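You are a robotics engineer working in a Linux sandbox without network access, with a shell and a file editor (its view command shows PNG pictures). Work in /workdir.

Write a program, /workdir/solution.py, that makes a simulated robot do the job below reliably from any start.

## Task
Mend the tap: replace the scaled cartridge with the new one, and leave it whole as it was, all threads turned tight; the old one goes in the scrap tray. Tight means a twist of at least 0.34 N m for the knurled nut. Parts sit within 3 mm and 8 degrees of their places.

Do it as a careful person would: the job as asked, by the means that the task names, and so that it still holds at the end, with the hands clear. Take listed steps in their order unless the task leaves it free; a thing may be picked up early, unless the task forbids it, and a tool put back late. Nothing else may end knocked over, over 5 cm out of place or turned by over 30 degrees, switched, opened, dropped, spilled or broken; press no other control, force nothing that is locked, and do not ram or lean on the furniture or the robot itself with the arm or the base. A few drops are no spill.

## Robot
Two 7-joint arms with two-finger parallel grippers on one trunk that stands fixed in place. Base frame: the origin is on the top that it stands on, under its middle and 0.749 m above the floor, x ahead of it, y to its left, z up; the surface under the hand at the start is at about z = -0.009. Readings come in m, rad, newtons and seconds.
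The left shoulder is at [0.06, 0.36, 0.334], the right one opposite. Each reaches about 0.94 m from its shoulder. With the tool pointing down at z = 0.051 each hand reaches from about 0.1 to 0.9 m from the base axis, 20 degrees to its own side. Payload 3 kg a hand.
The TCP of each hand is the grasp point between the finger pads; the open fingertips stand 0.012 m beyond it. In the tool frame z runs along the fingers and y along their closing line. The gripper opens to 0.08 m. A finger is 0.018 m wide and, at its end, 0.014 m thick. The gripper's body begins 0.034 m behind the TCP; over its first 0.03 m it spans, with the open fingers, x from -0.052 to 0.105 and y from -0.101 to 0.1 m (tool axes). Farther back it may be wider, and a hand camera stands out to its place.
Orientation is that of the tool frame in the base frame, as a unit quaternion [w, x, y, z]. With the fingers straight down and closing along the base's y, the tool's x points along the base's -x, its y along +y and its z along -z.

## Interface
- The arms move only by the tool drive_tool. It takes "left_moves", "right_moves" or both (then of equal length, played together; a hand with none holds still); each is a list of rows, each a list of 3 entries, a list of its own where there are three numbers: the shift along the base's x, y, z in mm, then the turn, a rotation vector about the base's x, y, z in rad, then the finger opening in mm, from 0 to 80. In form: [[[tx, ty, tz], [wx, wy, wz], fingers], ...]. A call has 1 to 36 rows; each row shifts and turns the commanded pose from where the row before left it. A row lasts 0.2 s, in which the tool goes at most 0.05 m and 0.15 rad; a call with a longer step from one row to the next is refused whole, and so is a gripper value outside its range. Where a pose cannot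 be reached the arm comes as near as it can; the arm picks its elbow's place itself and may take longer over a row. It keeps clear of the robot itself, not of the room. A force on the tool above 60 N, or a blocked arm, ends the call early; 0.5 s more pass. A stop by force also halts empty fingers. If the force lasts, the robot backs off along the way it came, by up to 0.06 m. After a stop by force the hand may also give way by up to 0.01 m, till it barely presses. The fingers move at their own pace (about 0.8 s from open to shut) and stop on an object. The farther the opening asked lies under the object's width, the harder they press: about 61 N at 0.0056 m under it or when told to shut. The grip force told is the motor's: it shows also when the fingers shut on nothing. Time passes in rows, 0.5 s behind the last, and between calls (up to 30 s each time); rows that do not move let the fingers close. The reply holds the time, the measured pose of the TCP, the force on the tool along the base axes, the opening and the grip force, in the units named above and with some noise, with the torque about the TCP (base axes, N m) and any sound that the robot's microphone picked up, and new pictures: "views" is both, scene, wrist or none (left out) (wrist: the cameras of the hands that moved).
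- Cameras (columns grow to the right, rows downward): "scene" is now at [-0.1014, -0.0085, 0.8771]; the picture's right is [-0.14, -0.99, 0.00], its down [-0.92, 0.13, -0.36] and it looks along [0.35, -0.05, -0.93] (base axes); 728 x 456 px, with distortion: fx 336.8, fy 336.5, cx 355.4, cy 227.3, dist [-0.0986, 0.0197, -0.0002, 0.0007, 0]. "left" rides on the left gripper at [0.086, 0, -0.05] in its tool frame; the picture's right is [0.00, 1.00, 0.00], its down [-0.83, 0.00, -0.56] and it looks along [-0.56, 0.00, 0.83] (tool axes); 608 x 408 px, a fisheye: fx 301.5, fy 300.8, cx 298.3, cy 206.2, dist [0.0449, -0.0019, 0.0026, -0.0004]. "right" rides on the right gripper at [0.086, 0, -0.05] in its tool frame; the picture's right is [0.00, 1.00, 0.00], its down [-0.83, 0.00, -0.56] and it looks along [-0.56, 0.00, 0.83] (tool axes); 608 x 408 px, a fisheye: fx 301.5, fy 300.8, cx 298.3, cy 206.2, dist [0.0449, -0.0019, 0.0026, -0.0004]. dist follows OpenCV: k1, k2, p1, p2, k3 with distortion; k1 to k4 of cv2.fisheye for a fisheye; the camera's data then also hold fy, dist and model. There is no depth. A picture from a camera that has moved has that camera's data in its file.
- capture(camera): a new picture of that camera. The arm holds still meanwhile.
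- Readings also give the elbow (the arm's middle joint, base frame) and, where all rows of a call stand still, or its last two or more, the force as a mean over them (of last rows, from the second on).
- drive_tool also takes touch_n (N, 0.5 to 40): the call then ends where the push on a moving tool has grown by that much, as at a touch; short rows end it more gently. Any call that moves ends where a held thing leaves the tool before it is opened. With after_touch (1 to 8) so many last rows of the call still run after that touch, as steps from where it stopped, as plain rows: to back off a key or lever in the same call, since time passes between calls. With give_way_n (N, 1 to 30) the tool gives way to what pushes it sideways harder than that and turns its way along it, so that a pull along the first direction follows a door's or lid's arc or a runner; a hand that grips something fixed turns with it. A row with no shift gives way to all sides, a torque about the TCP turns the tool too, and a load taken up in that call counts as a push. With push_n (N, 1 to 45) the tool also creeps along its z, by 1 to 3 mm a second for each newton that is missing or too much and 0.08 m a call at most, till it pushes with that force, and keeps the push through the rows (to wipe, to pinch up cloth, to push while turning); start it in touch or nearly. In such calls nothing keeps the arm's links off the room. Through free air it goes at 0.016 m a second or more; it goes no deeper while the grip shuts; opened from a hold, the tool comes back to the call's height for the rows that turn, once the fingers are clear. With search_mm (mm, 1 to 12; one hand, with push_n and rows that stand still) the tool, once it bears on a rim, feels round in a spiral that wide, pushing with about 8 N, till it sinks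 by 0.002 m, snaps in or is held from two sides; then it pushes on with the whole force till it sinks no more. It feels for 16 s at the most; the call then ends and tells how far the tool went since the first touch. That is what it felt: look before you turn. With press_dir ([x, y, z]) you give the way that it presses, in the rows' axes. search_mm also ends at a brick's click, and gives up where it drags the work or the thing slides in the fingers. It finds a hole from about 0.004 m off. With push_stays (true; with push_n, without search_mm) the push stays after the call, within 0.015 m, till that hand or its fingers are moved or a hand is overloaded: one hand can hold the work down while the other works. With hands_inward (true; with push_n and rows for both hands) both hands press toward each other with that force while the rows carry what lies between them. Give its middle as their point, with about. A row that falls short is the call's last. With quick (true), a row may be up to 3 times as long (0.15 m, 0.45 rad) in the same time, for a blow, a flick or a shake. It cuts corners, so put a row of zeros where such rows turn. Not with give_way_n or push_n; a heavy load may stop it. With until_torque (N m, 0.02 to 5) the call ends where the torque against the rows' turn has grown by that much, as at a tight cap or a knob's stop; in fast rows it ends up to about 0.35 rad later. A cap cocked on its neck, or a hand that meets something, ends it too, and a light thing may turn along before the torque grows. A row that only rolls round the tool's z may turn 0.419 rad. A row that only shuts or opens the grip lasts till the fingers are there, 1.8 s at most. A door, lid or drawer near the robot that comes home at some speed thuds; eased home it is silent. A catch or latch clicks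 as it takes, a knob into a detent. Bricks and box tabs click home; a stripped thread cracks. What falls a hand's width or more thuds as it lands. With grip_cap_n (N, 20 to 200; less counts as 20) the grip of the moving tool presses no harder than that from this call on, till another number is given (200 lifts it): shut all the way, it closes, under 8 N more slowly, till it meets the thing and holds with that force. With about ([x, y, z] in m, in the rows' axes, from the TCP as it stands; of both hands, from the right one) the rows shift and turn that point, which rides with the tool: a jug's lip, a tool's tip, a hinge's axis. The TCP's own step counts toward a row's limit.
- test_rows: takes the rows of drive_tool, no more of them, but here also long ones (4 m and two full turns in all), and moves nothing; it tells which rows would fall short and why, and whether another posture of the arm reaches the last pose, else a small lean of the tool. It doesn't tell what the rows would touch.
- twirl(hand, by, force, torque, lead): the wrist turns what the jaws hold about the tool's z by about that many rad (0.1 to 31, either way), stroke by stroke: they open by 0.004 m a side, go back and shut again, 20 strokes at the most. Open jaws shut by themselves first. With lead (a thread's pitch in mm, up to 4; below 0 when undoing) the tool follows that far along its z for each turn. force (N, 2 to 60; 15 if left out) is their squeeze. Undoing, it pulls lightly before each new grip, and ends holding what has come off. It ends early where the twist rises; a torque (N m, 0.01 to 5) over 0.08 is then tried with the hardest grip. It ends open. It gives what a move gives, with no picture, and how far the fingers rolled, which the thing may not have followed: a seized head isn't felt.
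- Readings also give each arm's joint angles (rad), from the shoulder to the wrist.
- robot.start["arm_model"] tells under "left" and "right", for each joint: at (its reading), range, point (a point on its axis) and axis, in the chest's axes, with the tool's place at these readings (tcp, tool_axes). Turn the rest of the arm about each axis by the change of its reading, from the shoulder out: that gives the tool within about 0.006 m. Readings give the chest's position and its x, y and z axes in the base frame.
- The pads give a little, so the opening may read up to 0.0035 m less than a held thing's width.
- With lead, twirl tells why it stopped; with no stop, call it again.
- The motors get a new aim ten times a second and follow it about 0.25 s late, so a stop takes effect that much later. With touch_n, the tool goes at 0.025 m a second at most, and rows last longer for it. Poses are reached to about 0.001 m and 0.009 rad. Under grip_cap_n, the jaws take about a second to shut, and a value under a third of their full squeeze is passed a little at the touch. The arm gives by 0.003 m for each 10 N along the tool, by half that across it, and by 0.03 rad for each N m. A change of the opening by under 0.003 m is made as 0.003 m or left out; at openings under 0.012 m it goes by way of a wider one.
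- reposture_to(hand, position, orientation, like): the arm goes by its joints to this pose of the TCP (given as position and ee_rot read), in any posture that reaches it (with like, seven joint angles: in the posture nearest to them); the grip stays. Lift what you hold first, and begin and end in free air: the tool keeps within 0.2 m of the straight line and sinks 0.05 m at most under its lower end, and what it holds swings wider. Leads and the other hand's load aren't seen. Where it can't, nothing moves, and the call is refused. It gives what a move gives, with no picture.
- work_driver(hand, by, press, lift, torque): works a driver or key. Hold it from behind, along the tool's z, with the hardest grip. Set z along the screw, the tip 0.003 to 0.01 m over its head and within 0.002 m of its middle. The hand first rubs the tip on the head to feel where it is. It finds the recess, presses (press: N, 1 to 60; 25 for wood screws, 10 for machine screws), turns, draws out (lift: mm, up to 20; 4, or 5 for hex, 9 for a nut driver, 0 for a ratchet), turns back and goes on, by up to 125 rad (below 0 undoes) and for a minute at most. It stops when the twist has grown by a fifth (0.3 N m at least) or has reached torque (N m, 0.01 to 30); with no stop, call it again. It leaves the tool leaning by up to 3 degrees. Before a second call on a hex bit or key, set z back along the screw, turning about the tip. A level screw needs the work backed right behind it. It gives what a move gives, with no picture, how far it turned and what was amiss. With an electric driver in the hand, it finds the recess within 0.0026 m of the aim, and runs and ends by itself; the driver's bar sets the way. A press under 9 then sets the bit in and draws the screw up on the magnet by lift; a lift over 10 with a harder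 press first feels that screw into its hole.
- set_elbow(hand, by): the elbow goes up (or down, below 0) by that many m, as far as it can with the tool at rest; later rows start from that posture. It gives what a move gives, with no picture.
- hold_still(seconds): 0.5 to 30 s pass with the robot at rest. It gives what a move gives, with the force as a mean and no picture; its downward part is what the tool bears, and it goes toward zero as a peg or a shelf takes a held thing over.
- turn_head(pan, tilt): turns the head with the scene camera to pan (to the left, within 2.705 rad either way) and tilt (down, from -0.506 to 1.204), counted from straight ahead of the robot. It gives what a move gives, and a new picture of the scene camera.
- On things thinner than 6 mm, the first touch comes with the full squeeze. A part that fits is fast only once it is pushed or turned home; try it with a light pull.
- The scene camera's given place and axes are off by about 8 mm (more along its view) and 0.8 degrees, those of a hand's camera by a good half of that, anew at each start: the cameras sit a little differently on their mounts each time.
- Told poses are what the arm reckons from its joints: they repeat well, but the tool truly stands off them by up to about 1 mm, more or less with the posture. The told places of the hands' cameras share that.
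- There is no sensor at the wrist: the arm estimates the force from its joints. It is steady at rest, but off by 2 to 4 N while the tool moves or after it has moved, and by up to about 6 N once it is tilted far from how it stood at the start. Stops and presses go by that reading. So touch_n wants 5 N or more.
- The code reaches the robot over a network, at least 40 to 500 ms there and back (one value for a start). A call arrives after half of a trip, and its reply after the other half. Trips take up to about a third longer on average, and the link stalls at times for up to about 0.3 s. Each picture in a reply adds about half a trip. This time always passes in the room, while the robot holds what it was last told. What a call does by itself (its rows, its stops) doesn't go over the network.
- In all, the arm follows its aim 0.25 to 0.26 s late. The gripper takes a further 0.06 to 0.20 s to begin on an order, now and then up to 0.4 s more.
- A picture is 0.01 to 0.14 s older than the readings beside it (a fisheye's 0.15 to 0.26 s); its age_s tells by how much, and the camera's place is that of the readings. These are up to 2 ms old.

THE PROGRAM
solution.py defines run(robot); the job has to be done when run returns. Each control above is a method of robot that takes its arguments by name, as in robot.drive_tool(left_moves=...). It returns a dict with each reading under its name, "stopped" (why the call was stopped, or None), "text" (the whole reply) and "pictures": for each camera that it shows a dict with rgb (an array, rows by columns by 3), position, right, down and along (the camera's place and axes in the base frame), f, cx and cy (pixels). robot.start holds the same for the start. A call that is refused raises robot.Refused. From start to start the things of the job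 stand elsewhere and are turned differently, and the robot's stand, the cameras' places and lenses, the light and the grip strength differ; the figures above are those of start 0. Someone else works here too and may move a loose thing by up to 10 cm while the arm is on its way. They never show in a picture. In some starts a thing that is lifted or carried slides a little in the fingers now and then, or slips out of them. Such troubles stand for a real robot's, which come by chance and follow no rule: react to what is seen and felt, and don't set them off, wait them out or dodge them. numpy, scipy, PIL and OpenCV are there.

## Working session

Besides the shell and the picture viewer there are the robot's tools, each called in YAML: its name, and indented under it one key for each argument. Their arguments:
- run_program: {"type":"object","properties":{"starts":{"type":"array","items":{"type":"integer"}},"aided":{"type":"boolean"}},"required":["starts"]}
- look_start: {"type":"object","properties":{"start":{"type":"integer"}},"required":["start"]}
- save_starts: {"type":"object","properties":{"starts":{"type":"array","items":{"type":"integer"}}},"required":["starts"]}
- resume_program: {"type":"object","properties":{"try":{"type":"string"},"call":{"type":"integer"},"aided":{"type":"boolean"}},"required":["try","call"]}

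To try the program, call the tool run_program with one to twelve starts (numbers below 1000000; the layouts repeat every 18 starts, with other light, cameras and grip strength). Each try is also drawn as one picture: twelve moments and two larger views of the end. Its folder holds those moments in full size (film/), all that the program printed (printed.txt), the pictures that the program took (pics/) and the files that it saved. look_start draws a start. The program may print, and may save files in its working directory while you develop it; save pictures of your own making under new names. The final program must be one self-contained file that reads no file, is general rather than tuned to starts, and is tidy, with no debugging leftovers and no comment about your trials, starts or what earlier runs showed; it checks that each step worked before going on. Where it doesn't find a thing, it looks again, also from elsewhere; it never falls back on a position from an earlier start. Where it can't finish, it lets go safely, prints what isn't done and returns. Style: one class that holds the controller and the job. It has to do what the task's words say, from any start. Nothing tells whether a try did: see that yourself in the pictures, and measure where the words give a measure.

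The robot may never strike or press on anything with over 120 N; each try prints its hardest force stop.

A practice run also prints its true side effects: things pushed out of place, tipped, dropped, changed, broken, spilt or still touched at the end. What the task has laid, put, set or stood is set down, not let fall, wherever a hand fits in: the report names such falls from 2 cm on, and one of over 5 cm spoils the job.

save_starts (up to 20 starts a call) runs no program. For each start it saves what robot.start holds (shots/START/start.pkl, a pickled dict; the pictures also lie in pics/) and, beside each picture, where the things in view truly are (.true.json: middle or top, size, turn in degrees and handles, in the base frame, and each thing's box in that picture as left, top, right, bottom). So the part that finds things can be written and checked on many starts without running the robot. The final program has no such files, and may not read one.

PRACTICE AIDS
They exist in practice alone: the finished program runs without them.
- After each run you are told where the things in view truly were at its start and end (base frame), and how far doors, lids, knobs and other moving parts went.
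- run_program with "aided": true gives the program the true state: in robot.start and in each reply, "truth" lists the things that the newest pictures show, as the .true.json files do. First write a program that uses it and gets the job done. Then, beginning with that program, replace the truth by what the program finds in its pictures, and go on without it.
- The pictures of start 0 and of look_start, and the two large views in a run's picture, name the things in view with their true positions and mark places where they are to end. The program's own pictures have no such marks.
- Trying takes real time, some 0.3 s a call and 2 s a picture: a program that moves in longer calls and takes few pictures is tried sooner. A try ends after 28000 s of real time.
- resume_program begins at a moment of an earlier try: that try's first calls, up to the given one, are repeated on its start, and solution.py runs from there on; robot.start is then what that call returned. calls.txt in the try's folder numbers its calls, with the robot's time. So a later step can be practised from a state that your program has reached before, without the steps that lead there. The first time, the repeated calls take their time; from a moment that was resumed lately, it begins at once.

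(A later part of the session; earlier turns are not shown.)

View /workdir/pics/sheet0.png

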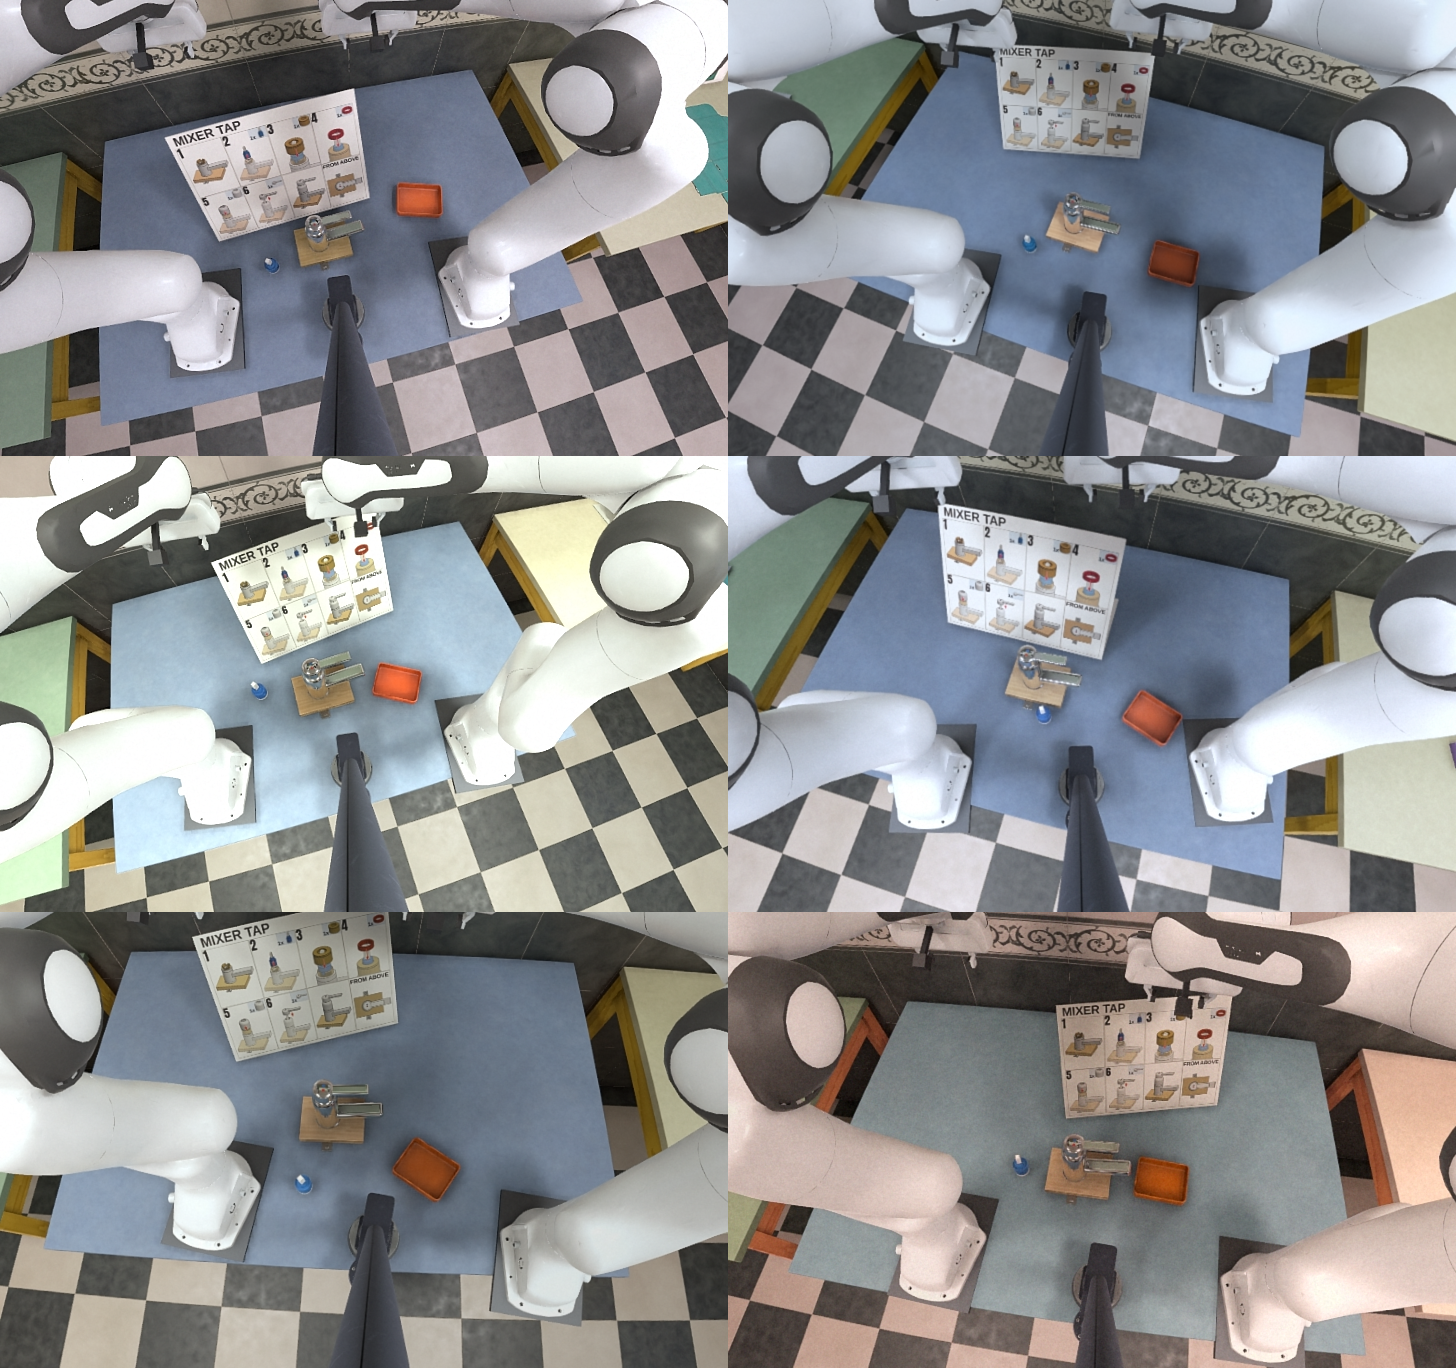

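View /workdir/pics/sheet1.png

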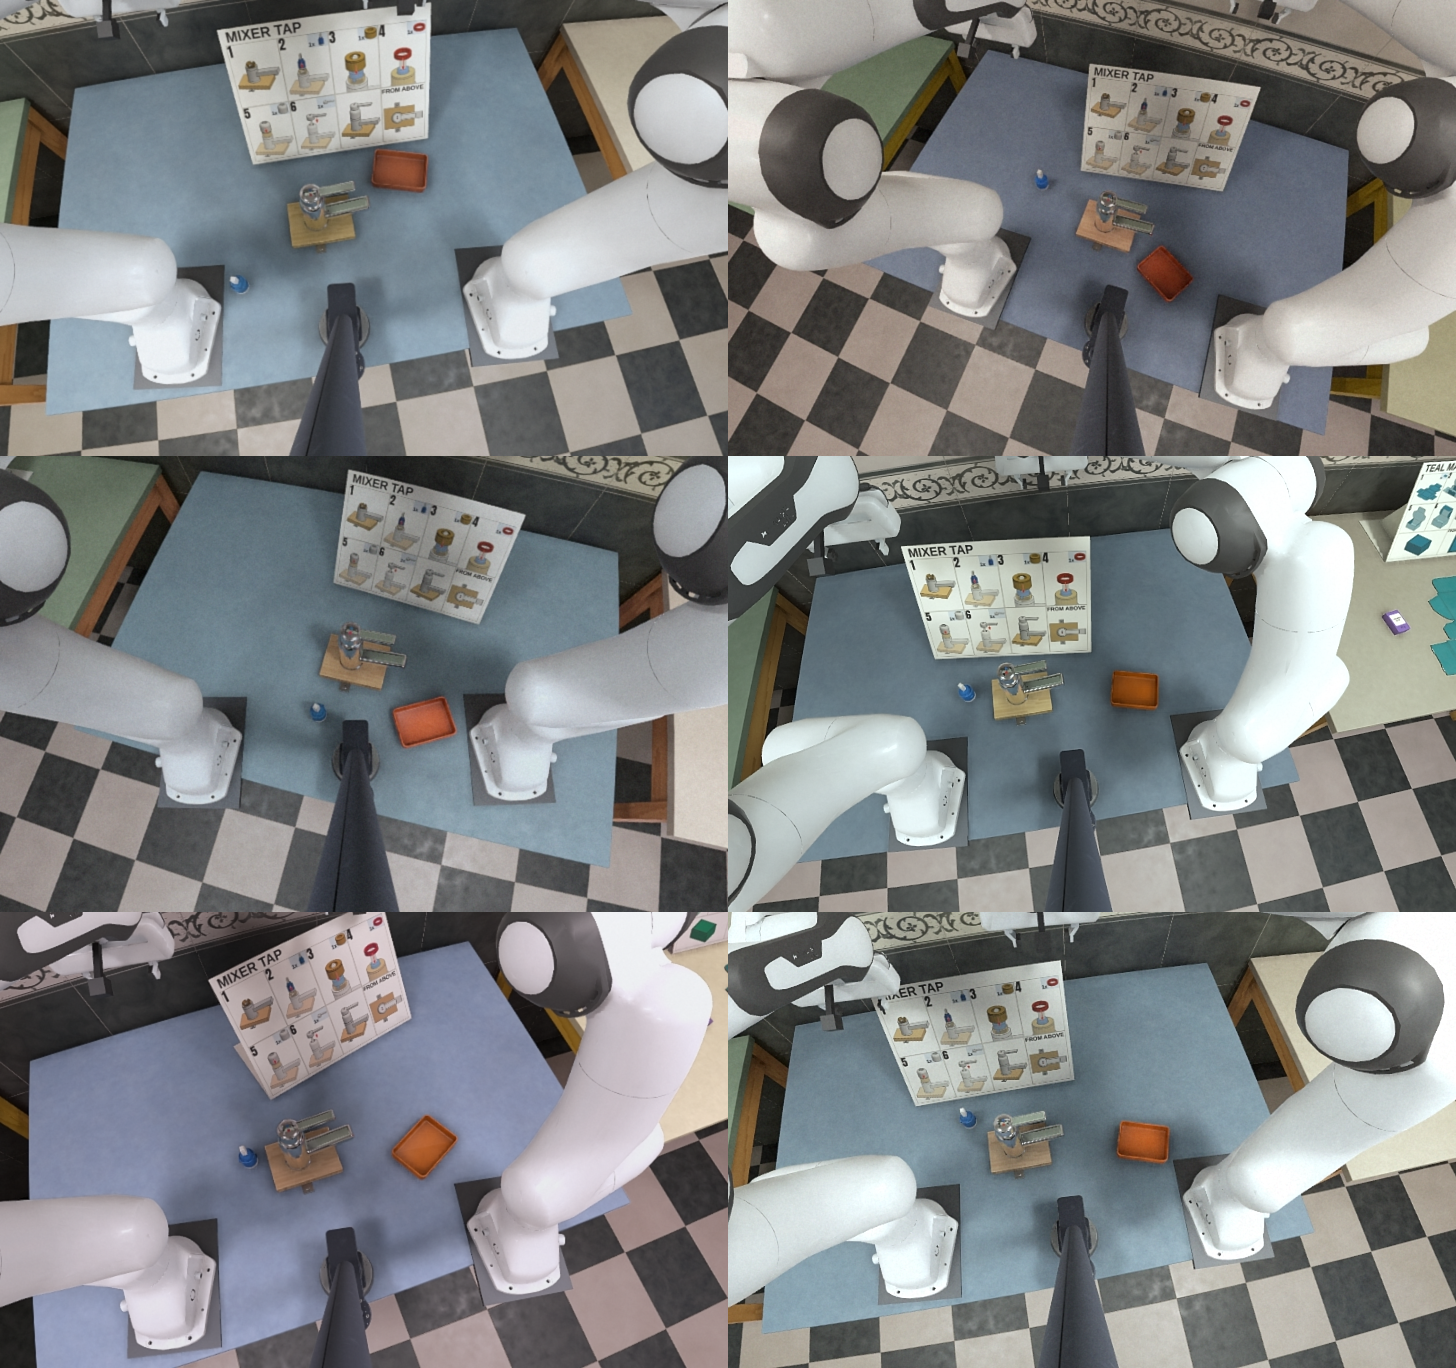

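View /workdir/pics/sheet2.png

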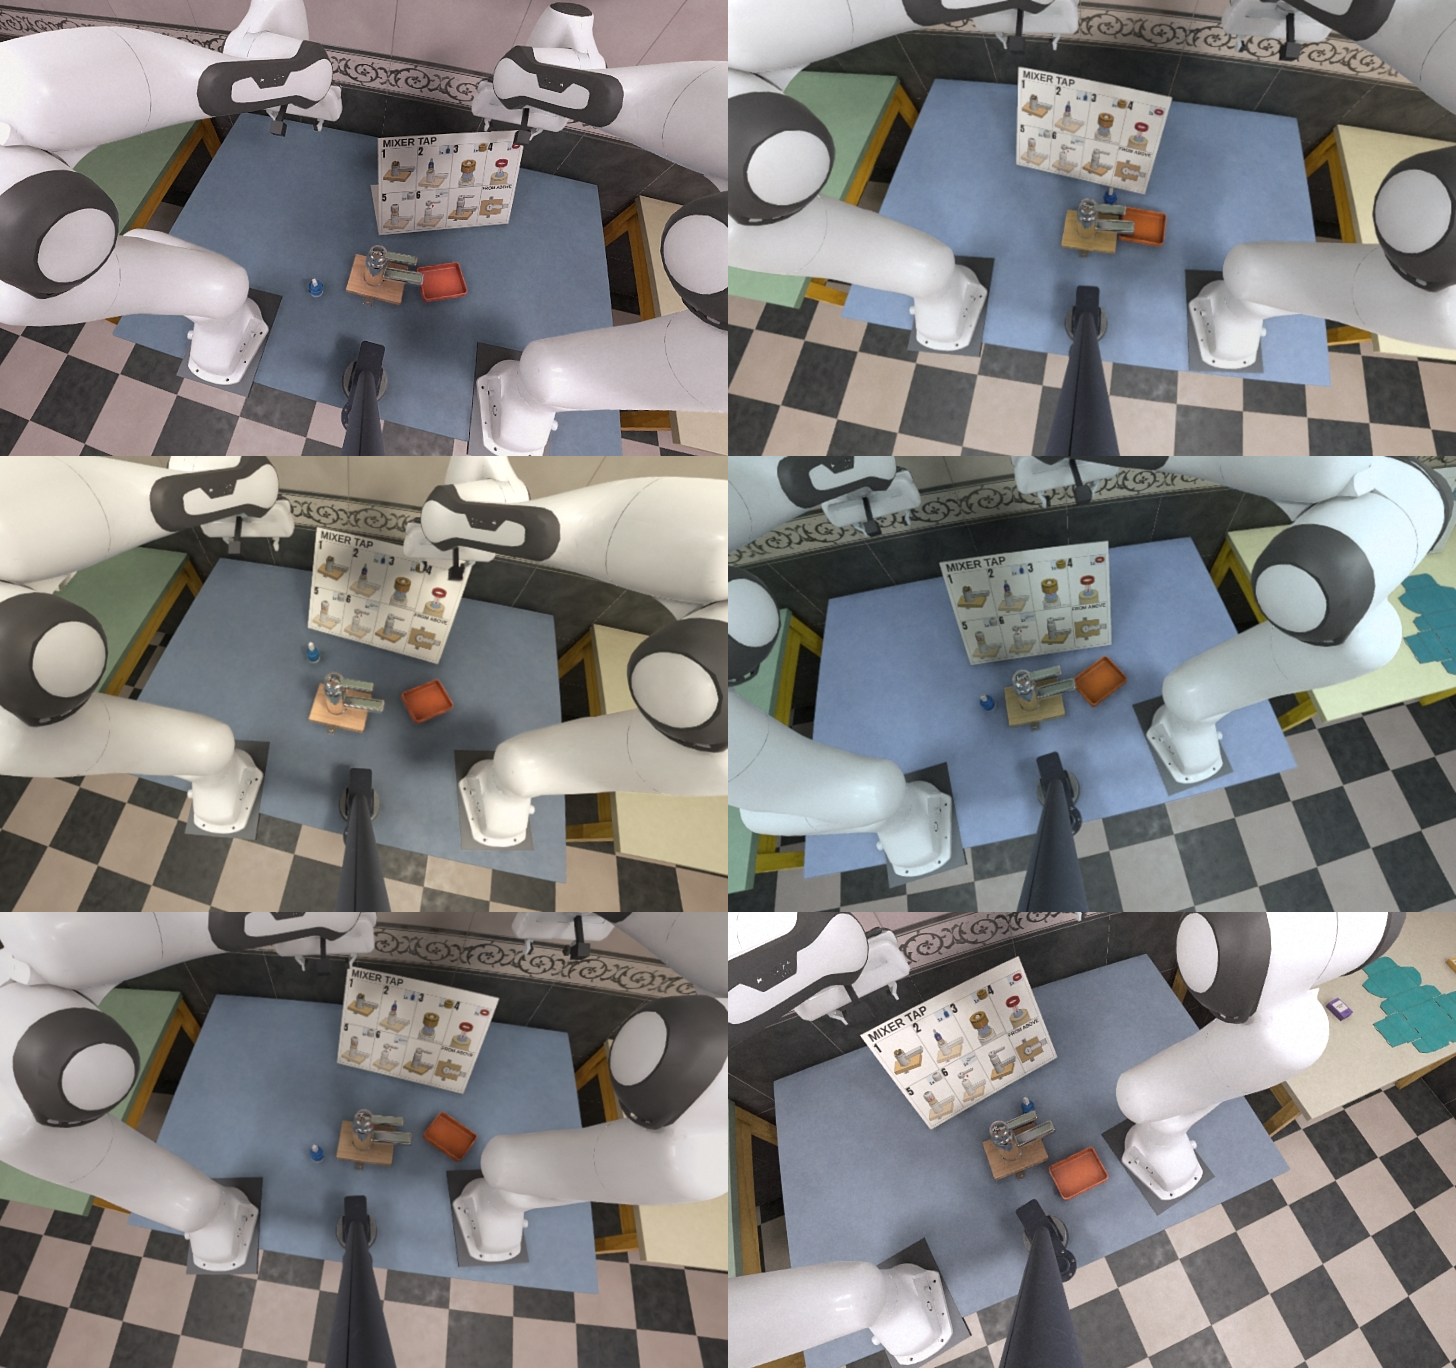

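```bash
mkdir -p /workdir/dev; cd /workdir; cat > dev/base.py <<'EOF'
import numpy as np, cv2, pickle, time
from scipy.spatial.transform import Rotation as Rot
np.set_printoptions(precision=4, suppress=True, linewidth=160)
DOWN = np.diag([-1.0, 1.0, -1.0])
def rz(a): return Rot.from_rotvec([0, 0, a]).as_matrix()
def down(yaw): return rz(yaw) @ DOWN
def q2m(q): return Rot.from_quat([q[1], q[2], q[3], q[0]]).as_matrix()
def m2q(m):
    q = Rot.from_matrix(m).as_quat(); return [float(q[3]), float(q[0]), float(q[1]), float(q[2])]
CAM_P = np.array([0.086, 0, -0.05]); CAM_A = np.array([-0.5627, 0, 0.8266])
def look_pose(target, dist, yaw, pitch):
    """camera looks at target along heading yaw, pitched down by pitch"""
    R = rz(yaw) @ Rot.from_rotvec([0, pitch - np.arctan2(0.8266, 0.5627), 0]).as_matrix() @ DOWN
    cam = np.array(target) - dist * (R @ CAM_A)
    return cam - R @ CAM_P, R
class Dev:
    def __init__(s, robot):
        s.r = robot; s.last = robot.start
        s.p = {h: np.array(s.last[h + '_position']) for h in ('left', 'right')}
        s.R = {h: q2m(s.last[h + '_ee_rot']) for h in ('left', 'right')}
        s.g = {h: min(80, s.last[h + '_gripper_width'] * 1000) for h in ('left', 'right')}
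        s.truth = {}
        s.note(s.last)
    def note(s, r):
        s.last = r
        for t in r.get('truth') or []:
            if isinstance(t, dict): s.truth[t['name']] = t
    def pos(s, h): return np.array(s.last[h + '_position'])
    def rot(s, h): return q2m(s.last[h + '_ee_rot'])
    def yaw(s, h):
        m = s.rot(h) @ DOWN; return np.arctan2(m[1, 0], m[0, 0])
    def sync(s, h): s.p[h] = s.pos(h); s.R[h] = s.rot(h)
    def show(s, h, tag=''):
        r = s.last
        extra = [l for l in r['text'].split('\n') if not l.startswith(('left_', 'right_', 'chest', 'head', 'clock', 'truth'))]
        print(tag, 't', r['clock'], s.pos(h), 'yaw %.1f' % np.degrees(s.yaw(h)), 'F', r[h + '_force'], 'T', r[h + '_wrist_torque'], 'w', r[h + '_gripper_width'], r[h + '_gripper_force'], 'q', r[h + '_joint angles'], r['stopped'], extra)
    def rows(s, h, p, R, g, v=0.035, w=0.13, still=0):
        d = np.array(p) - s.p[h]; rv = Rot.from_matrix(R @ s.R[h].T).as_rotvec()
        n = max(1, int(np.ceil(max(np.linalg.norm(d) / v, np.linalg.norm(rv) / w))))
        return [[list(map(float, d * 1000 / n)), list(map(float, rv / n)), float(g)]] * n + [[[0, 0, 0], [0, 0, 0], float(g)]] * still
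    def go(s, h, p=None, R=None, g=None, v=0.035, w=0.13, still=0, tag='go', **kw):
        p = s.p[h] if p is None else np.array(p, float); R = s.R[h] if R is None else R; g = s.g[h] if g is None else g
        rows = s.rows(h, p, R, g, v, w, still)
        s.g[h] = g
        for i in range(0, len(rows), 36):
            s.note(s.r.drive_tool(**{h + '_moves': rows[i:i + 36]}, **kw))
            if s.last['stopped']: break
        s.p[h] = p; s.R[h] = R
        if s.last['stopped'] or 'push_n' in kw or 'give_way_n' in kw: s.sync(h)
        s.show(h, tag)
        return s.last
    def by(s, h, d=(0, 0, 0), a=0, **kw): return s.go(h, s.p[h] + np.array(d), rz(a) @ s.R[h], **kw)
    def snap(s, cam, name):
        r = s.r.capture(camera=cam)
        for t in r.get('truth') or []:
            if isinstance(t, dict): s.truth[t['name']] = t
        pic = r['pictures'][cam]
        pickle.dump({'pic': pic, 'truth': r.get('truth'), 'last': {k: v for k, v in s.last.items() if k != 'pictures'}}, open(name + '.pkl', 'wb'))
        return pic
EOF
cat > dev/e1.py <<'EOF'
def run(robot):
    d = Dev(robot); h = 'left'
    print(robot.start['truth'])
    print([k for k in dir(robot) if not k.startswith('_')])
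    T = d.truth
    L = np.array(T['mixer tap leaflet']['centre']); tap = np.array(T['dome cover']['centre']); c = np.array(T['new cartridge']['centre'])
    d.go('right', [0.45, -0.4, 0.4])
    d.go(h, [0.38, 0.25, 0.36])
    k = 0
    for z, x in ((0.19, 0.0), (0.08, -0.05)):
        for dy in ((0.11, -0.11) if z > 0.1 else (-0.11, 0.11)):
            p, R = look_pose([L[0] + x, L[1] + dy, z], 0.16, 0.07, np.radians(35))
            d.go(h, p, R); d.snap(h, 'leaf%d' % k); k += 1
    d.go(h, [0.4, 0.2, 0.3], down(0))
    for yaw in (0, -0.8, -1.57):
        p, R = look_pose(tap + [0, 0, 0.03], 0.18, yaw, np.radians(55))
        d.go(h, p, R); d.snap(h, 'tap%d' % k); k += 1
    p, R = look_pose(tap + [0, 0, 0.0], 0.2, -1.57, np.radians(30))
    d.go(h, p, R); d.snap(h, 'tap%d' % k); k += 1
    d.snap('scene', 'scene')
    print(d.truth)
EOF
cat dev/base.py dev/e1.py > solution.py
```

```text
(no output)
```

run_program:
  starts: [1]
  aided: true

```text
start 1: the program ran to its end; ended at 28 s after 20 calls; force stops 0; side effects: none; picture: runs/003_start1/film.png
truly, at the start (base frame, m): new cartridge middle [0.193, 0.189, 0.029], turned 167.0 degrees; tap lever middle [0.263, 0.049, 0.147], turned -99.0 degrees; dome cover middle [0.269, 0.082, 0.106], turned -99.0 degrees; scrap top [0.203, -0.19, -0.005], turned -98.0 degrees; mixer tap leaflet middle [0.597, 0.141, 0.121], turned -86.0 degrees
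truly, at the end (base frame, m): new cartridge middle [0.193, 0.189, 0.029], turned 167.0 degrees; tap lever middle [0.263, 0.049, 0.147], turned -99.0 degrees; dome cover middle [0.269, 0.082, 0.106], turned -99.0 degrees; scrap top [0.203, -0.19, -0.005], turned -98.0 degrees; mixer tap leaflet middle [0.597, 0.141, 0.121], turned -86.0 degrees; scrap tray middle [0.203, -0.19, 0.004], turned -98.0 degrees
79, 0.426, 2.299, -0.876, 0.436, 1.435] None ["left joints allow a turn about the tool's z of: [5.236, -0.698]"]
go t 14.3 [0.5138 0.2486 0.1554] yaw 4.0 F [0.6, -0.4, -1.4] T [0.22, -0.13, 0.01] w 0.0799 0.1 q [-0.113, 0.049, 0.251, 2.66, -0.792, 0.113, 0.979] None ["left joints allow a turn about the tool's z of: [4.712, -1.047]"]
go t 17.0 [0.3994 0.2    0.2998] yaw -0.3 F [0.7, 0.2, -0.6] T [0.1, 0.09, -0.12] w 0.0799 0.0 q [0.204, -0.511, 0.23, 2.656, 0.134, 0.986, 0.328] None ["left joints allow a turn about the tool's z of: [4.887, -2.269]"]
go t 19.0 [0.2519 0.0817 0.2343] yaw 0.1 F [0.5, 0.1, -0.7] T [0.09, 0.13, 0.0] w 0.0799 0.1 q [0.48, -0.585, 0.543, 2.847, 0.379, 0.838, 0.691] None ["left joints allow a turn about the tool's z of: [5.411, -1.92]"]
go t 21.7 [0.2572 0.094  0.2347] yaw -46.0 F [-0.2, -0.8, -0.7] T [0.13, -0.1, -0.05] w 0.0799 0.0 q [0.628, -0.572, 0.342, 2.876, 0.257, 0.813, -0.059] None ["left joints allow a turn about the tool's z of: [4.538, -2.793]"]
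go t 24.2 [0.2687 0.0992 0.2347] yaw -90.2 F [-0.4, -0.4, -0.2] T [-0.07, -0.13, -0.13] w 0.0799 0.1 q [0.75, -0.541, 0.159, 2.873, 0.127, 0.794, -0.773] None ["left joints allow a turn about the tool's z of: [3.84, -3.491]"]
go t 26.6 [0.2692 0.1449 0.2054] yaw -89.7 F [0.4, 0.7, -0.5] T [-0.07, 0.12, -0.17] w 0.0799 0.0 q [-0.246, -1.283, 1.11, 3.032, 1.447, 1.396, -1.785] None ['left hand out of reach, approached as far as the arm can: row 4 (row 4: joint 4 at its end (1 is at the shoulder); short by 0.014 m and 0.087 rad)', "left joints allow a turn about the tool's z of: [1.745, -3.84]"]
{'new cartridge': {'name': 'new cartridge', 'centre': [0.193, 0.189, 0.029], 'size': [0.034, 0.039, 0.077], 'yaw': 167.0, 'tilt': 0, 'foot_top_z': [-0.009, 0.068]}, 'tap lever': {'name': 'tap lever', 'centre': [0.263, 0.049, 0.147], 'size': [0.11, 0.043, 0.035], 'yaw': -99.0, 'tilt': 2, 'foot_top_z': [0.127, 0.166]}, 'dome cover': {'name': 'dome cover', 'centre': [0.269, 0.082, 0.106], 'size': [0.052, 0.052, 0.045], 'yaw': -99.0, 'tilt': 0, 'foot_top_z': [0.084, 0.129]}, 'scrap': {'name': 'scrap', 'top': [0.203, -0.19, -0.005], 'size': [0.115, 0.089], 'yaw': -98.0}, 'mixer tap leaflet': {'name': 'mixer tap leaflet', 'centre': [0.597, 0.141, 0.121], 'size': [0.413, 0.189, 0.261], 'yaw': -86.0, 'tilt': 0, 'foot_top_z': [-0.009, 0.252]}, 'scrap tray': {'name': 'scrap tray', 'centre': [0.203, -0.19, 0.004], 'size': [0.12, 0.095, 0.027], 'yaw': -98.0, 'tilt': 0, 'foot_top_z': [-0.009, 0.018]}}
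```

```bash
cd /workdir; ls -R runs/003_start1; cat runs/003_start1/calls.txt | head -30; head -c 3500 runs/003_start1/printed.txt
cat > dev/sheet.py <<'EOF'
import sys, pickle, numpy as np, cv2
from PIL import Image, ImageDraw
def load(f):
    if f.endswith('.pkl'): return Image.fromarray(pickle.load(open(f,'rb'))['pic']['rgb'])
    return Image.open(f).convert('RGB')
if __name__=='__main__':
    import argparse
    a=argparse.ArgumentParser(); a.add_argument('out'); a.add_argument('files',nargs='+'); a.add_argument('-c',type=int,default=2); a.add_argument('-s',type=float,default=1); a.add_argument('-r',action='store_true'); a.add_argument('-b',type=int,nargs=4)
    a=a.parse_args()
    ims=[]
    for f in a.files:
        im=load(f)
        if a.b: im=im.crop(a.b)
        if a.r: im=im.rotate(180)
        im=im.resize((int(im.width*a.s),int(im.height*a.s)),Image.BICUBIC)
        ImageDraw.Draw(im).text((2,2),'/'.join(f.split('/')[-2:]),fill=(255,255,0))
        ims.append(im)
    w=max(i.width for i in ims); h=max(i.height for i in ims)
    W=Image.new('RGB',(w*a.c,h*((len(ims)+a.c-1)//a.c)))
    for i,im in enumerate(ims): W.paste(im,((i%a.c)*w,(i//a.c)*h))
    W.save(a.out)
EOF
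python3 dev/sheet.py pics/a.png runs/003_start1/leaf*.pkl -r -s 1.4; python3 dev/sheet.py pics/b.png runs/003_start1/tap*.pkl -r -s 1.2
```

```text
runs/003_start1:
calls.txt
film
film.png
leaf0.pkl
leaf1.pkl
leaf2.pkl
leaf3.pkl
pics
printed.txt
scene.pkl
solution.py
tap4.pkl
tap5.pkl
tap6.pkl
tap7.pkl

runs/003_start1/film:
00_0s.png
01_7s.png
02_7s.png
03_14s.png
04_14s.png
05_19s.png
06_19s.png
07_24s.png
08_24s.png
09_27s.png
10_27s.png
11_28s.png

runs/003_start1/pics:
000_left.json
000_left.png
000_right.json
000_right.png
000_scene.json
000_scene.png
005_left.json
005_left.png
007_left.json
007_left.png
009_left.json
009_left.png
012_left.json
012_left.png
015_left.json
015_left.png
018_left.json
018_left.png
020_left.json
020_left.png
023_left.json
023_left.png
024_scene.json
024_scene.png
1 3.0 s drive_tool
2 4.8 s drive_tool
3 7.0 s drive_tool
4 7.3 s capture
5 9.6 s drive_tool
6 9.9 s capture
7 11.7 s drive_tool
8 11.9 s capture
9 14.3 s drive_tool
10 14.6 s capture
11 17.0 s drive_tool
12 19.0 s drive_tool
13 19.4 s capture
14 21.7 s drive_tool
15 22.1 s capture
16 24.2 s drive_tool
17 24.5 s capture
18 26.6 s drive_tool
19 26.9 s capture
20 27.3 s capture
[{'name': 'new cartridge', 'centre': [0.193, 0.189, 0.029], 'size': [0.034, 0.039, 0.077], 'yaw': 167.0, 'tilt': 0, 'foot_top_z': [-0.009, 0.068]}, {'name': 'tap lever', 'centre': [0.263, 0.049, 0.147], 'size': [0.11, 0.043, 0.035], 'yaw': -99.0, 'tilt': 2, 'foot_top_z': [0.127, 0.166]}, {'name': 'dome cover', 'centre': [0.269, 0.082, 0.106], 'size': [0.052, 0.052, 0.045], 'yaw': -99.0, 'tilt': 0, 'foot_top_z': [0.084, 0.129]}, {'name': 'scrap', 'top': [0.203, -0.19, -0.005], 'size': [0.115, 0.089], 'yaw': -98.0}, {'name': 'mixer tap leaflet', 'centre': [0.597, 0.141, 0.121], 'size': [0.413, 0.189, 0.261],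 'yaw': -86.0, 'tilt': 0, 'foot_top_z': [-0.009, 0.252]}]
['Refused', 'start']
go t 3.0 [ 0.45   -0.4006  0.3991] yaw -0.0 F [0.9, -0.8, -0.1] T [0.12, 0.17, -0.01] w 0.0799 0.1 q [0.183, -0.541, -0.243, 2.414, -0.129, 1.257, 0.014] None ["right joints allow a turn about the tool's z of: [2.269, -4.538]"]
go t 4.8 [0.3791 0.2502 0.3604] yaw -0.0 F [0.8, -0.4, -2.1] T [0.03, 0.09, -0.1] w 0.0799 0.1 q [0.096, -0.709, 0.204, 2.634, 0.14, 1.208, 0.204] None ["left joints allow a turn about the tool's z of: [4.887, -2.443]"]
go t 7.0 [0.5644 0.2482 0.2651] yaw 4.0 F [0.0, -0.7, -0.3] T [0.15, -0.05, 0.08] w 0.0799 0.0 q [-0.108, -0.127, 0.335, 2.519, -0.161, 0.405, 0.438] None ["left joints allow a turn about the tool's z of: [4.189, -2.443]"]
go t 9.6 [0.564  0.029  0.2652] yaw 4.1 F [0.8, -1.8, -1.3] T [0.21, 0.14, 0.03] w 0.0799 0.1 q [0.08, 0.155, 0.539, 2.157, -0.529, 0.632, 1.072] None ["left joints allow a turn about the tool's z of: [5.061, -1.047]"]
go t 11.7 [0.5134 0.0288 0.1552] yaw 4.0 F [0.7, -1.3, -0.6] T [0.16, 0.06, 0.13] w 0.0799 0.0 q [0.194, 0.279, 0.426, 2.299, -0.876, 0.436, 1.435] None ["left joints allow a turn about the tool's z of: [5.236, -0.698]"]
go t 14.3 [0.5138 0.2486 0.1554] yaw 4.0 F [0.6, -0.4, -1.4] T [0.22, -0.13, 0.01] w 0.0799 0.1 q [-0.113, 0.049, 0.251, 2.66, -0.792, 0.113, 0.979] None ["left joints allow a turn about the tool's z of: [4.712, -1.047]"]
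go t 17.0 [0.3994 0.2    0.2998] yaw -0.3 F [0.7, 0.2, -0.6] T [0.1, 0.09, -0.12] w 0.0799 0.0 q [0.204, -0.511, 0.23, 2.656, 0.134, 0.986, 0.328] None ["left joints allow a turn about the tool's z of: [4.887, -2.269]"]
go t 19.0 [0.2519 0.0817 0.2343] yaw 0.1 F [0.5, 0.1, -0.7] T [0.09, 0.13, 0.0] w 0.0799 0.1 q [0.48, -0.585, 0.543, 2.847, 0.379, 0.838, 0.691] None ["left joints allow a turn about the tool's z of: [5.411, -1.92]"]
go t 21.7 [0.2572 0.094  0.2347] yaw -46.0 F [-0.2, -0.8, -0.7] T [0.13, -0.1, -0.05] w 0.0799 0.0 q [0.628, -0.572, 0.342, 2.876, 0.257, 0.813, -0.059] None ["left joints allow a turn about the tool's z of: [4.538, -2.793]"]
go t 24.2 [0.2687 0.0992 0.2347] yaw -90.2 F [-0.4, -0.4, -0.2] T [-0.07, -0.13, -0.13] w 0.0799 0.1 q [0.75, -0.541, 0.159, 2.873, 0.127, 0.794, -0.773] None ["left joints allow a turn about the tool's z of: [3.84, -3.491]"]
go t 26.6 [0.2692 0.1449 0.2054] yaw -89.7 F [0.4, 0.7, -0.5] T [-0.07, 0.12, -0.17] w 0.0799 0.0 q [-0.246, -1.283, 1.11, 3.032, 1.447, 1.396, -1.785] None ['left hand out of reach, approached as far as the arm can: row 4 (row 4: joint 4 at its end (1 is at the shoulder); short by 0.014 m and 0.087 rad)', "left joints allow a turn about the tool's z of: [1.745, -3.84]"]
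{'new cartridge': {'name': 'new cartridge', 'centre': [0.193, 0.189, 0.029], 'size': [0.034, 0.039, 0.077], 'yaw': 167.0, 'tilt': 0, 'foot_top_z': [-0.009, 0.068]}, 'tap lever': {'name': 'tap lever', 'centre': [0
```

View /workdir/pics/a.png

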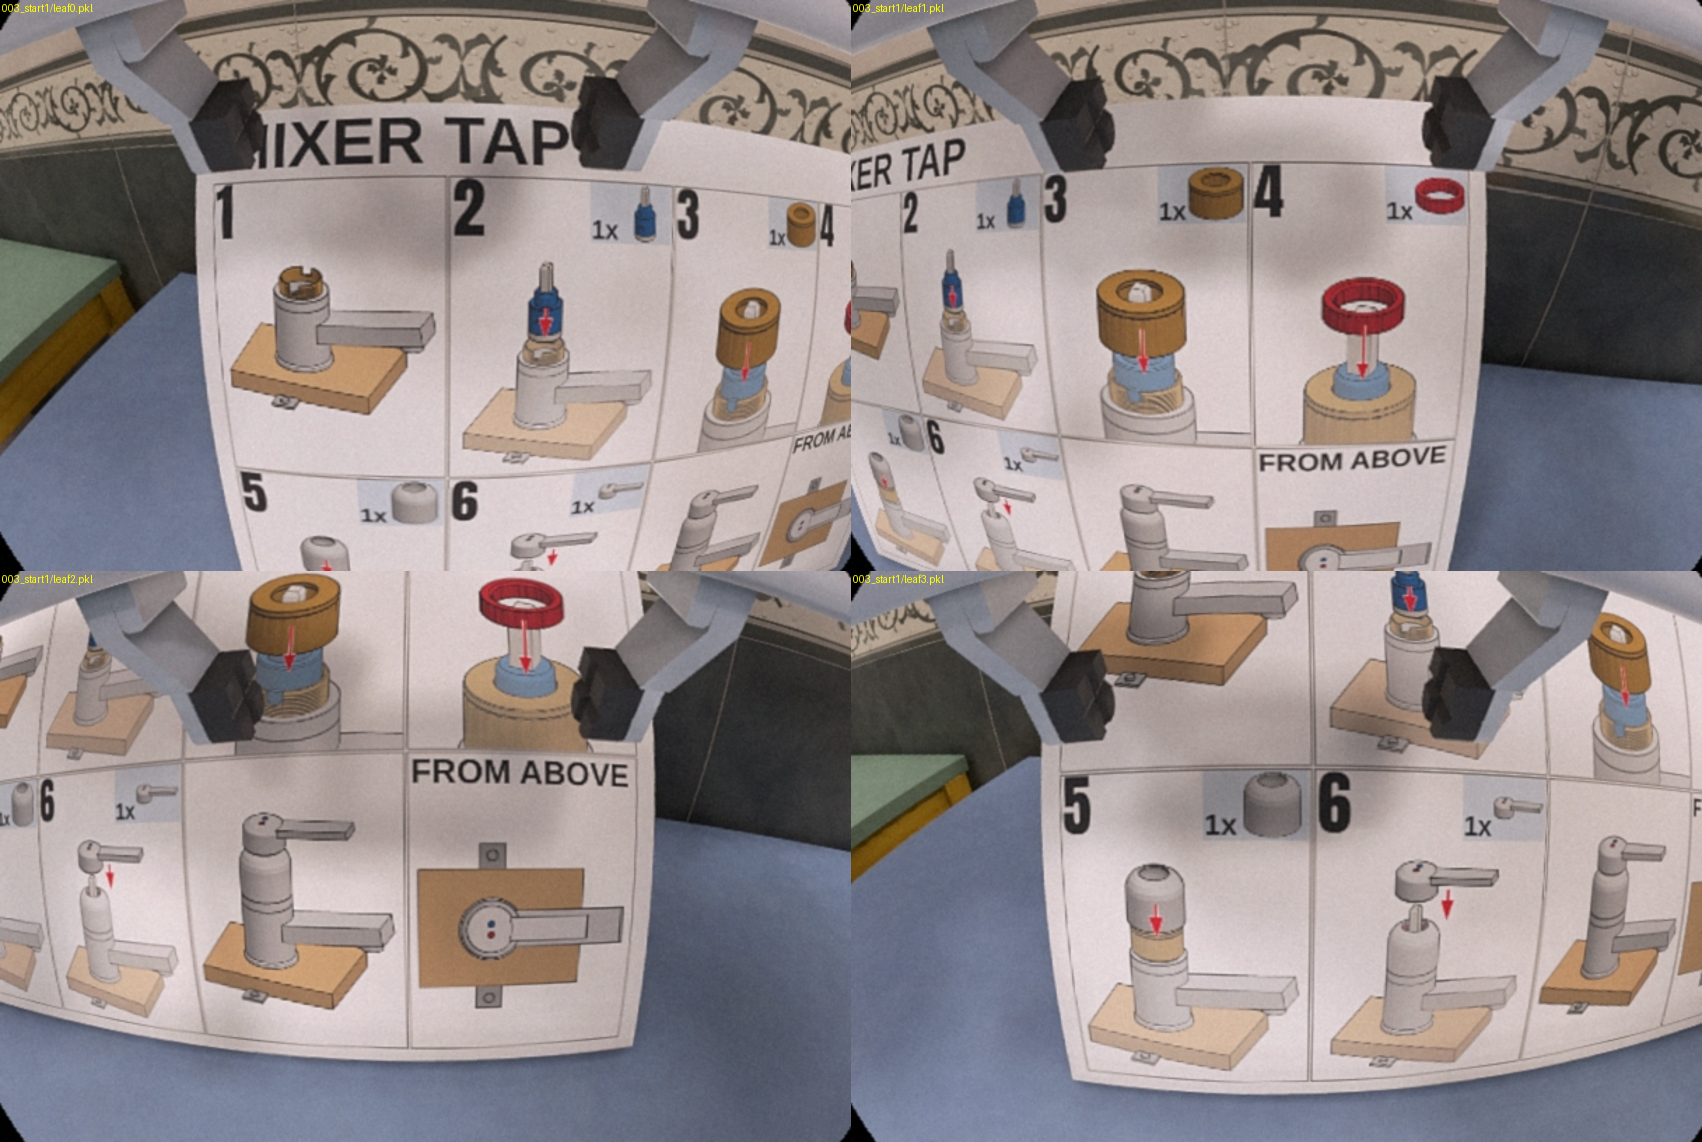

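View /workdir/pics/b.png

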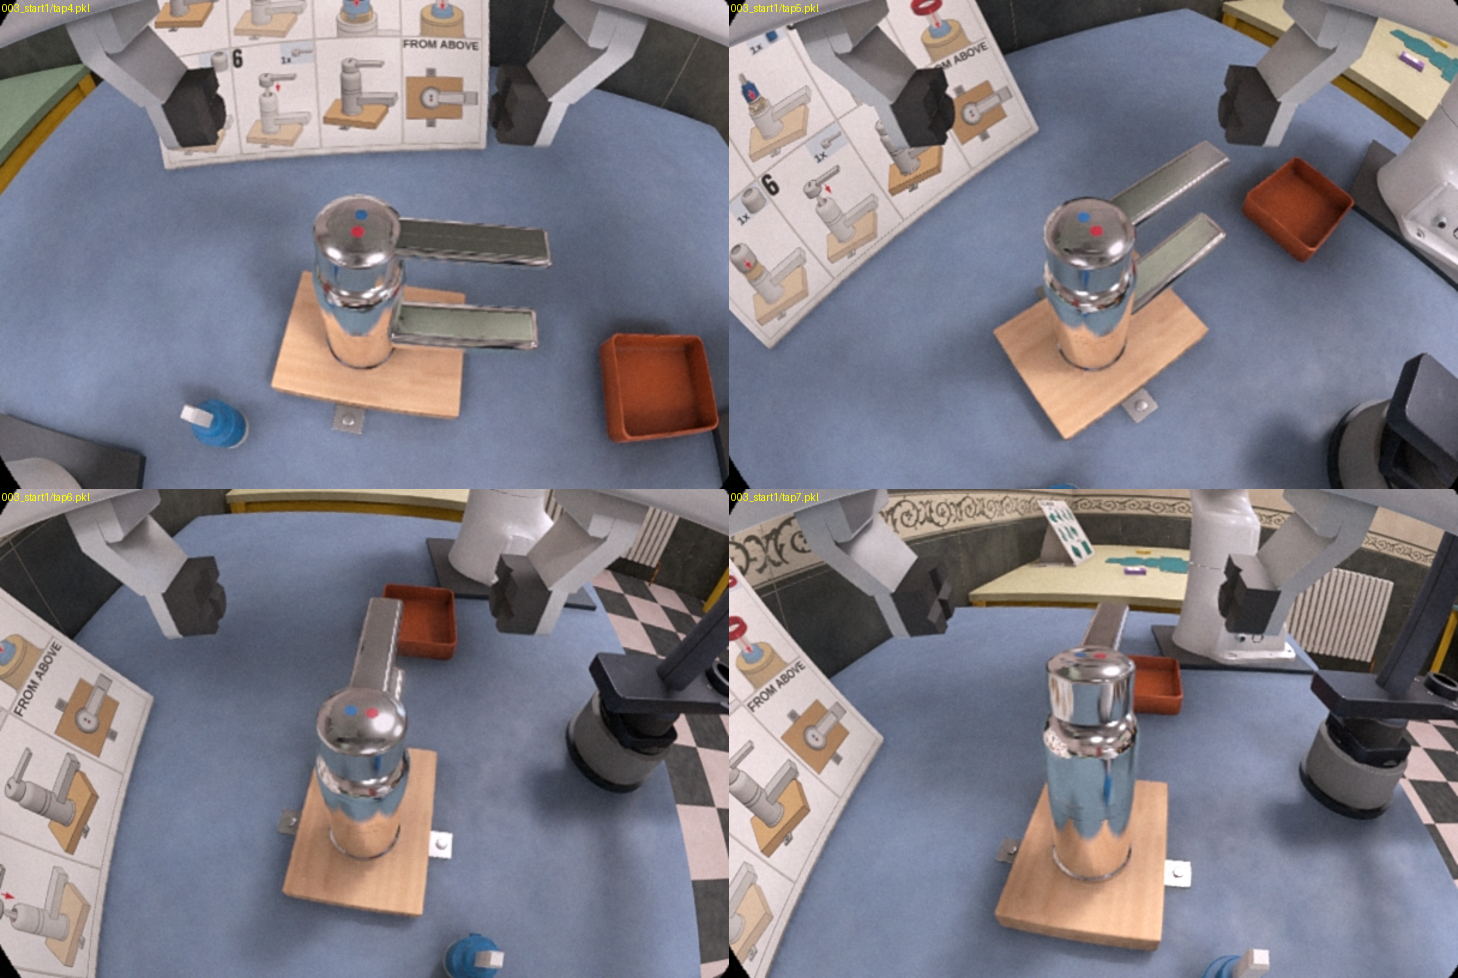

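```bash
cd /workdir; sed -i "s/'clock', 'truth'))\]/'clock', 'truth', 'left joints', 'right joints'))]/" dev/base.py
cat > dev/e2.py <<'EOF'
def run(robot):
    d = Dev(robot); h = 'left'
    T = d.truth
    tap = np.array(T['dome cover']['centre']); c = np.array(T['new cartridge']['centre'])
    yaw = np.radians(T['tap lever']['yaw'])
    d.go('right', [0.45, -0.4, 0.4])
    d.go(h, [0.3, 0.15, 0.33], down(yaw))
    d.go(h, [tap[0], tap[1], 0.2]); d.snap(h, 'a0')
    d.go(h, [tap[0], tap[1], 0.147], v=0.015); d.snap(h, 'a1')
    d.go(h, g=0, still=2); d.snap(h, 'a2')
    for i in range(10):
        d.by(h, [0, 0, 0.003], still=2, tag='pull')
    d.by(h, [0, 0, 0.04]); d.snap(h, 'a3')
    d.go(h, [0.40, 0.25, 0.22])
    d.go(h, [0.40, 0.25, 0.03]); d.snap(h, 'a4')
    d.go(h, [0.40, 0.25, 0.0], touch_n=6, v=0.003)
    d.go(h, g=80); d.by(h, [0, 0, 0.06]); d.snap(h, 'a5')
    d.go(h, [0.40, 0.25, 0.22])
    d.go(h, [tap[0], tap[1], 0.2]); d.snap(h, 'a6')
    d.go(h, [tap[0], tap[1], 0.15]); d.snap(h, 'a7')
    for t in d.truth.values(): print(t)
EOF
cat dev/base.py dev/e2.py > solution.py
```

```text
(no output)
```

run_program:
  starts: [1]
  aided: true

```text
start 1: the program ran to its end; ended at 45 s after 32 calls; force stops 0; side effects: none; picture: runs/004_start1/film.png
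truly, at the start (base frame, m): new cartridge middle [0.193, 0.189, 0.029], turned 167.0 degrees; tap lever middle [0.263, 0.049, 0.147], turned -99.0 degrees; dome cover middle [0.269, 0.082, 0.106], turned -99.0 degrees; scrap top [0.203, -0.19, -0.005], turned -98.0 degrees; mixer tap leaflet middle [0.597, 0.141, 0.121], turned -86.0 degrees
truly, at the end (base frame, m): new cartridge middle [0.193, 0.189, 0.029], turned 167.0 degrees; scald stop ring middle [0.269, 0.082, 0.118], turned -99.0 degrees; tap lever middle [0.396, 0.217, 0.008], turned -99.0 degrees; dome cover middle [0.269, 0.082, 0.106], turned -99.0 degrees; scaled cartridge middle [0.269, 0.082, 0.111], turned -99.0 degrees; scrap top [0.203, -0.19, -0.005], turned -98.0 degrees; scrap tray middle [0.203, -0.19, 0.004], turned -98.0 degrees; mixer tap leaflet middle [0.597, 0.141, 0.121], turned -86.0 degrees
] yaw -99.1 F [-0.3, 0.2, -0.7] T [0.12, -0.05, 0.03] w 0.0426 50.3 q [0.363, 0.281, -0.023, 2.808, 0.113, 0.051, -1.499] None []
go t 36.3 [0.4009 0.25   0.0075] yaw -99.1 F [0.1, 0.1, -1.9] T [0.15, 0.01, -0.05] w 0.0426 50.7 q [0.335, 0.368, 0.003, 2.78, 0.112, -0.007, -1.503] stopped in row 9 (left hand): the force on the tool changed by as much as was asked; the commanded pose now lies on the row's line, as far along as the tool got ["stopped in row 9 (left hand): the force on the tool changed by as much as was asked; the commanded pose now lies on the row's line, as far along as the tool got"]
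go t 37.7 [0.401  0.25   0.0075] yaw -99.1 F [0.4, 0.3, -0.9] T [0.09, 0.02, -0.05] w 0.0799 0.1 q [0.337, 0.368, 0.003, 2.78, 0.112, -0.009, -1.503] None []
go t 38.9 [0.4003 0.2501 0.0675] yaw -99.1 F [-0.3, 0.3, -0.8] T [0.1, 0.02, -0.09] w 0.0799 0.0 q [0.401, 0.122, -0.077, 2.843, 0.052, 0.176, -1.456] None []
go t 41.1 [0.3987 0.2507 0.2195] yaw -99.1 F [0.0, -1.0, -0.9] T [0.22, 0.01, -0.02] w 0.0799 0.1 q [0.389, -0.412, -0.086, 2.819, -0.051, 0.733, -1.381] None []
go t 43.3 [0.268  0.0817 0.1998] yaw -99.1 F [1.3, 0.0, -0.9] T [0.16, 0.08, -0.05] w 0.0799 0.1 q [0.695, -0.398, 0.265, 2.861, 0.159, 0.672, -0.913] None []
go t 44.8 [0.2685 0.0826 0.1494] yaw -99.1 F [0.2, 0.1, 0.2] T [0.02, 0.0, 0.05] w 0.0799 0.0 q [0.675, -0.23, 0.284, 2.89, 0.14, 0.476, -0.901] None []
{'name': 'new cartridge', 'centre': [0.193, 0.189, 0.029], 'size': [0.034, 0.039, 0.077], 'yaw': 167.0, 'tilt': 0, 'foot_top_z': [-0.009, 0.068]}
{'name': 'tap lever', 'centre': [0.396, 0.217, 0.008], 'size': [0.11, 0.043, 0.035], 'yaw': -99.0, 'tilt': 0, 'foot_top_z': [-0.009, 0.025]}
{'name': 'dome cover', 'centre': [0.269, 0.082, 0.106], 'size': [0.052, 0.052, 0.045], 'yaw': -99.0, 'tilt': 0, 'foot_top_z': [0.084, 0.129]}
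{'name': 'scrap', 'top': [0.203, -0.19, -0.005], 'size': [0.115, 0.089], 'yaw': -98.0}
{'name': 'mixer tap leaflet', 'centre': [0.597, 0.141, 0.121], 'size': [0.413, 0.189, 0.261], 'yaw': -86.0, 'tilt': 0, 'foot_top_z': [-0.009, 0.252]}
{'name': 'scrap tray', 'centre': [0.203, -0.19, 0.004], 'size': [0.12, 0.095, 0.027], 'yaw': -98.0, 'tilt': 0, 'foot_top_z': [-0.009, 0.018]}
{'name': 'scald stop ring', 'centre': [0.269, 0.082, 0.118], 'size': [0.033, 0.033, 0.009], 'yaw': -99.0, 'tilt': 0, 'foot_top_z': [0.113, 0.122]}
{'name': 'scaled cartridge', 'centre': [0.269, 0.082, 0.111], 'size': [0.034, 0.039, 0.077], 'yaw': -99.0, 'tilt': 0, 'foot_top_z': [0.073, 0.15]}
```

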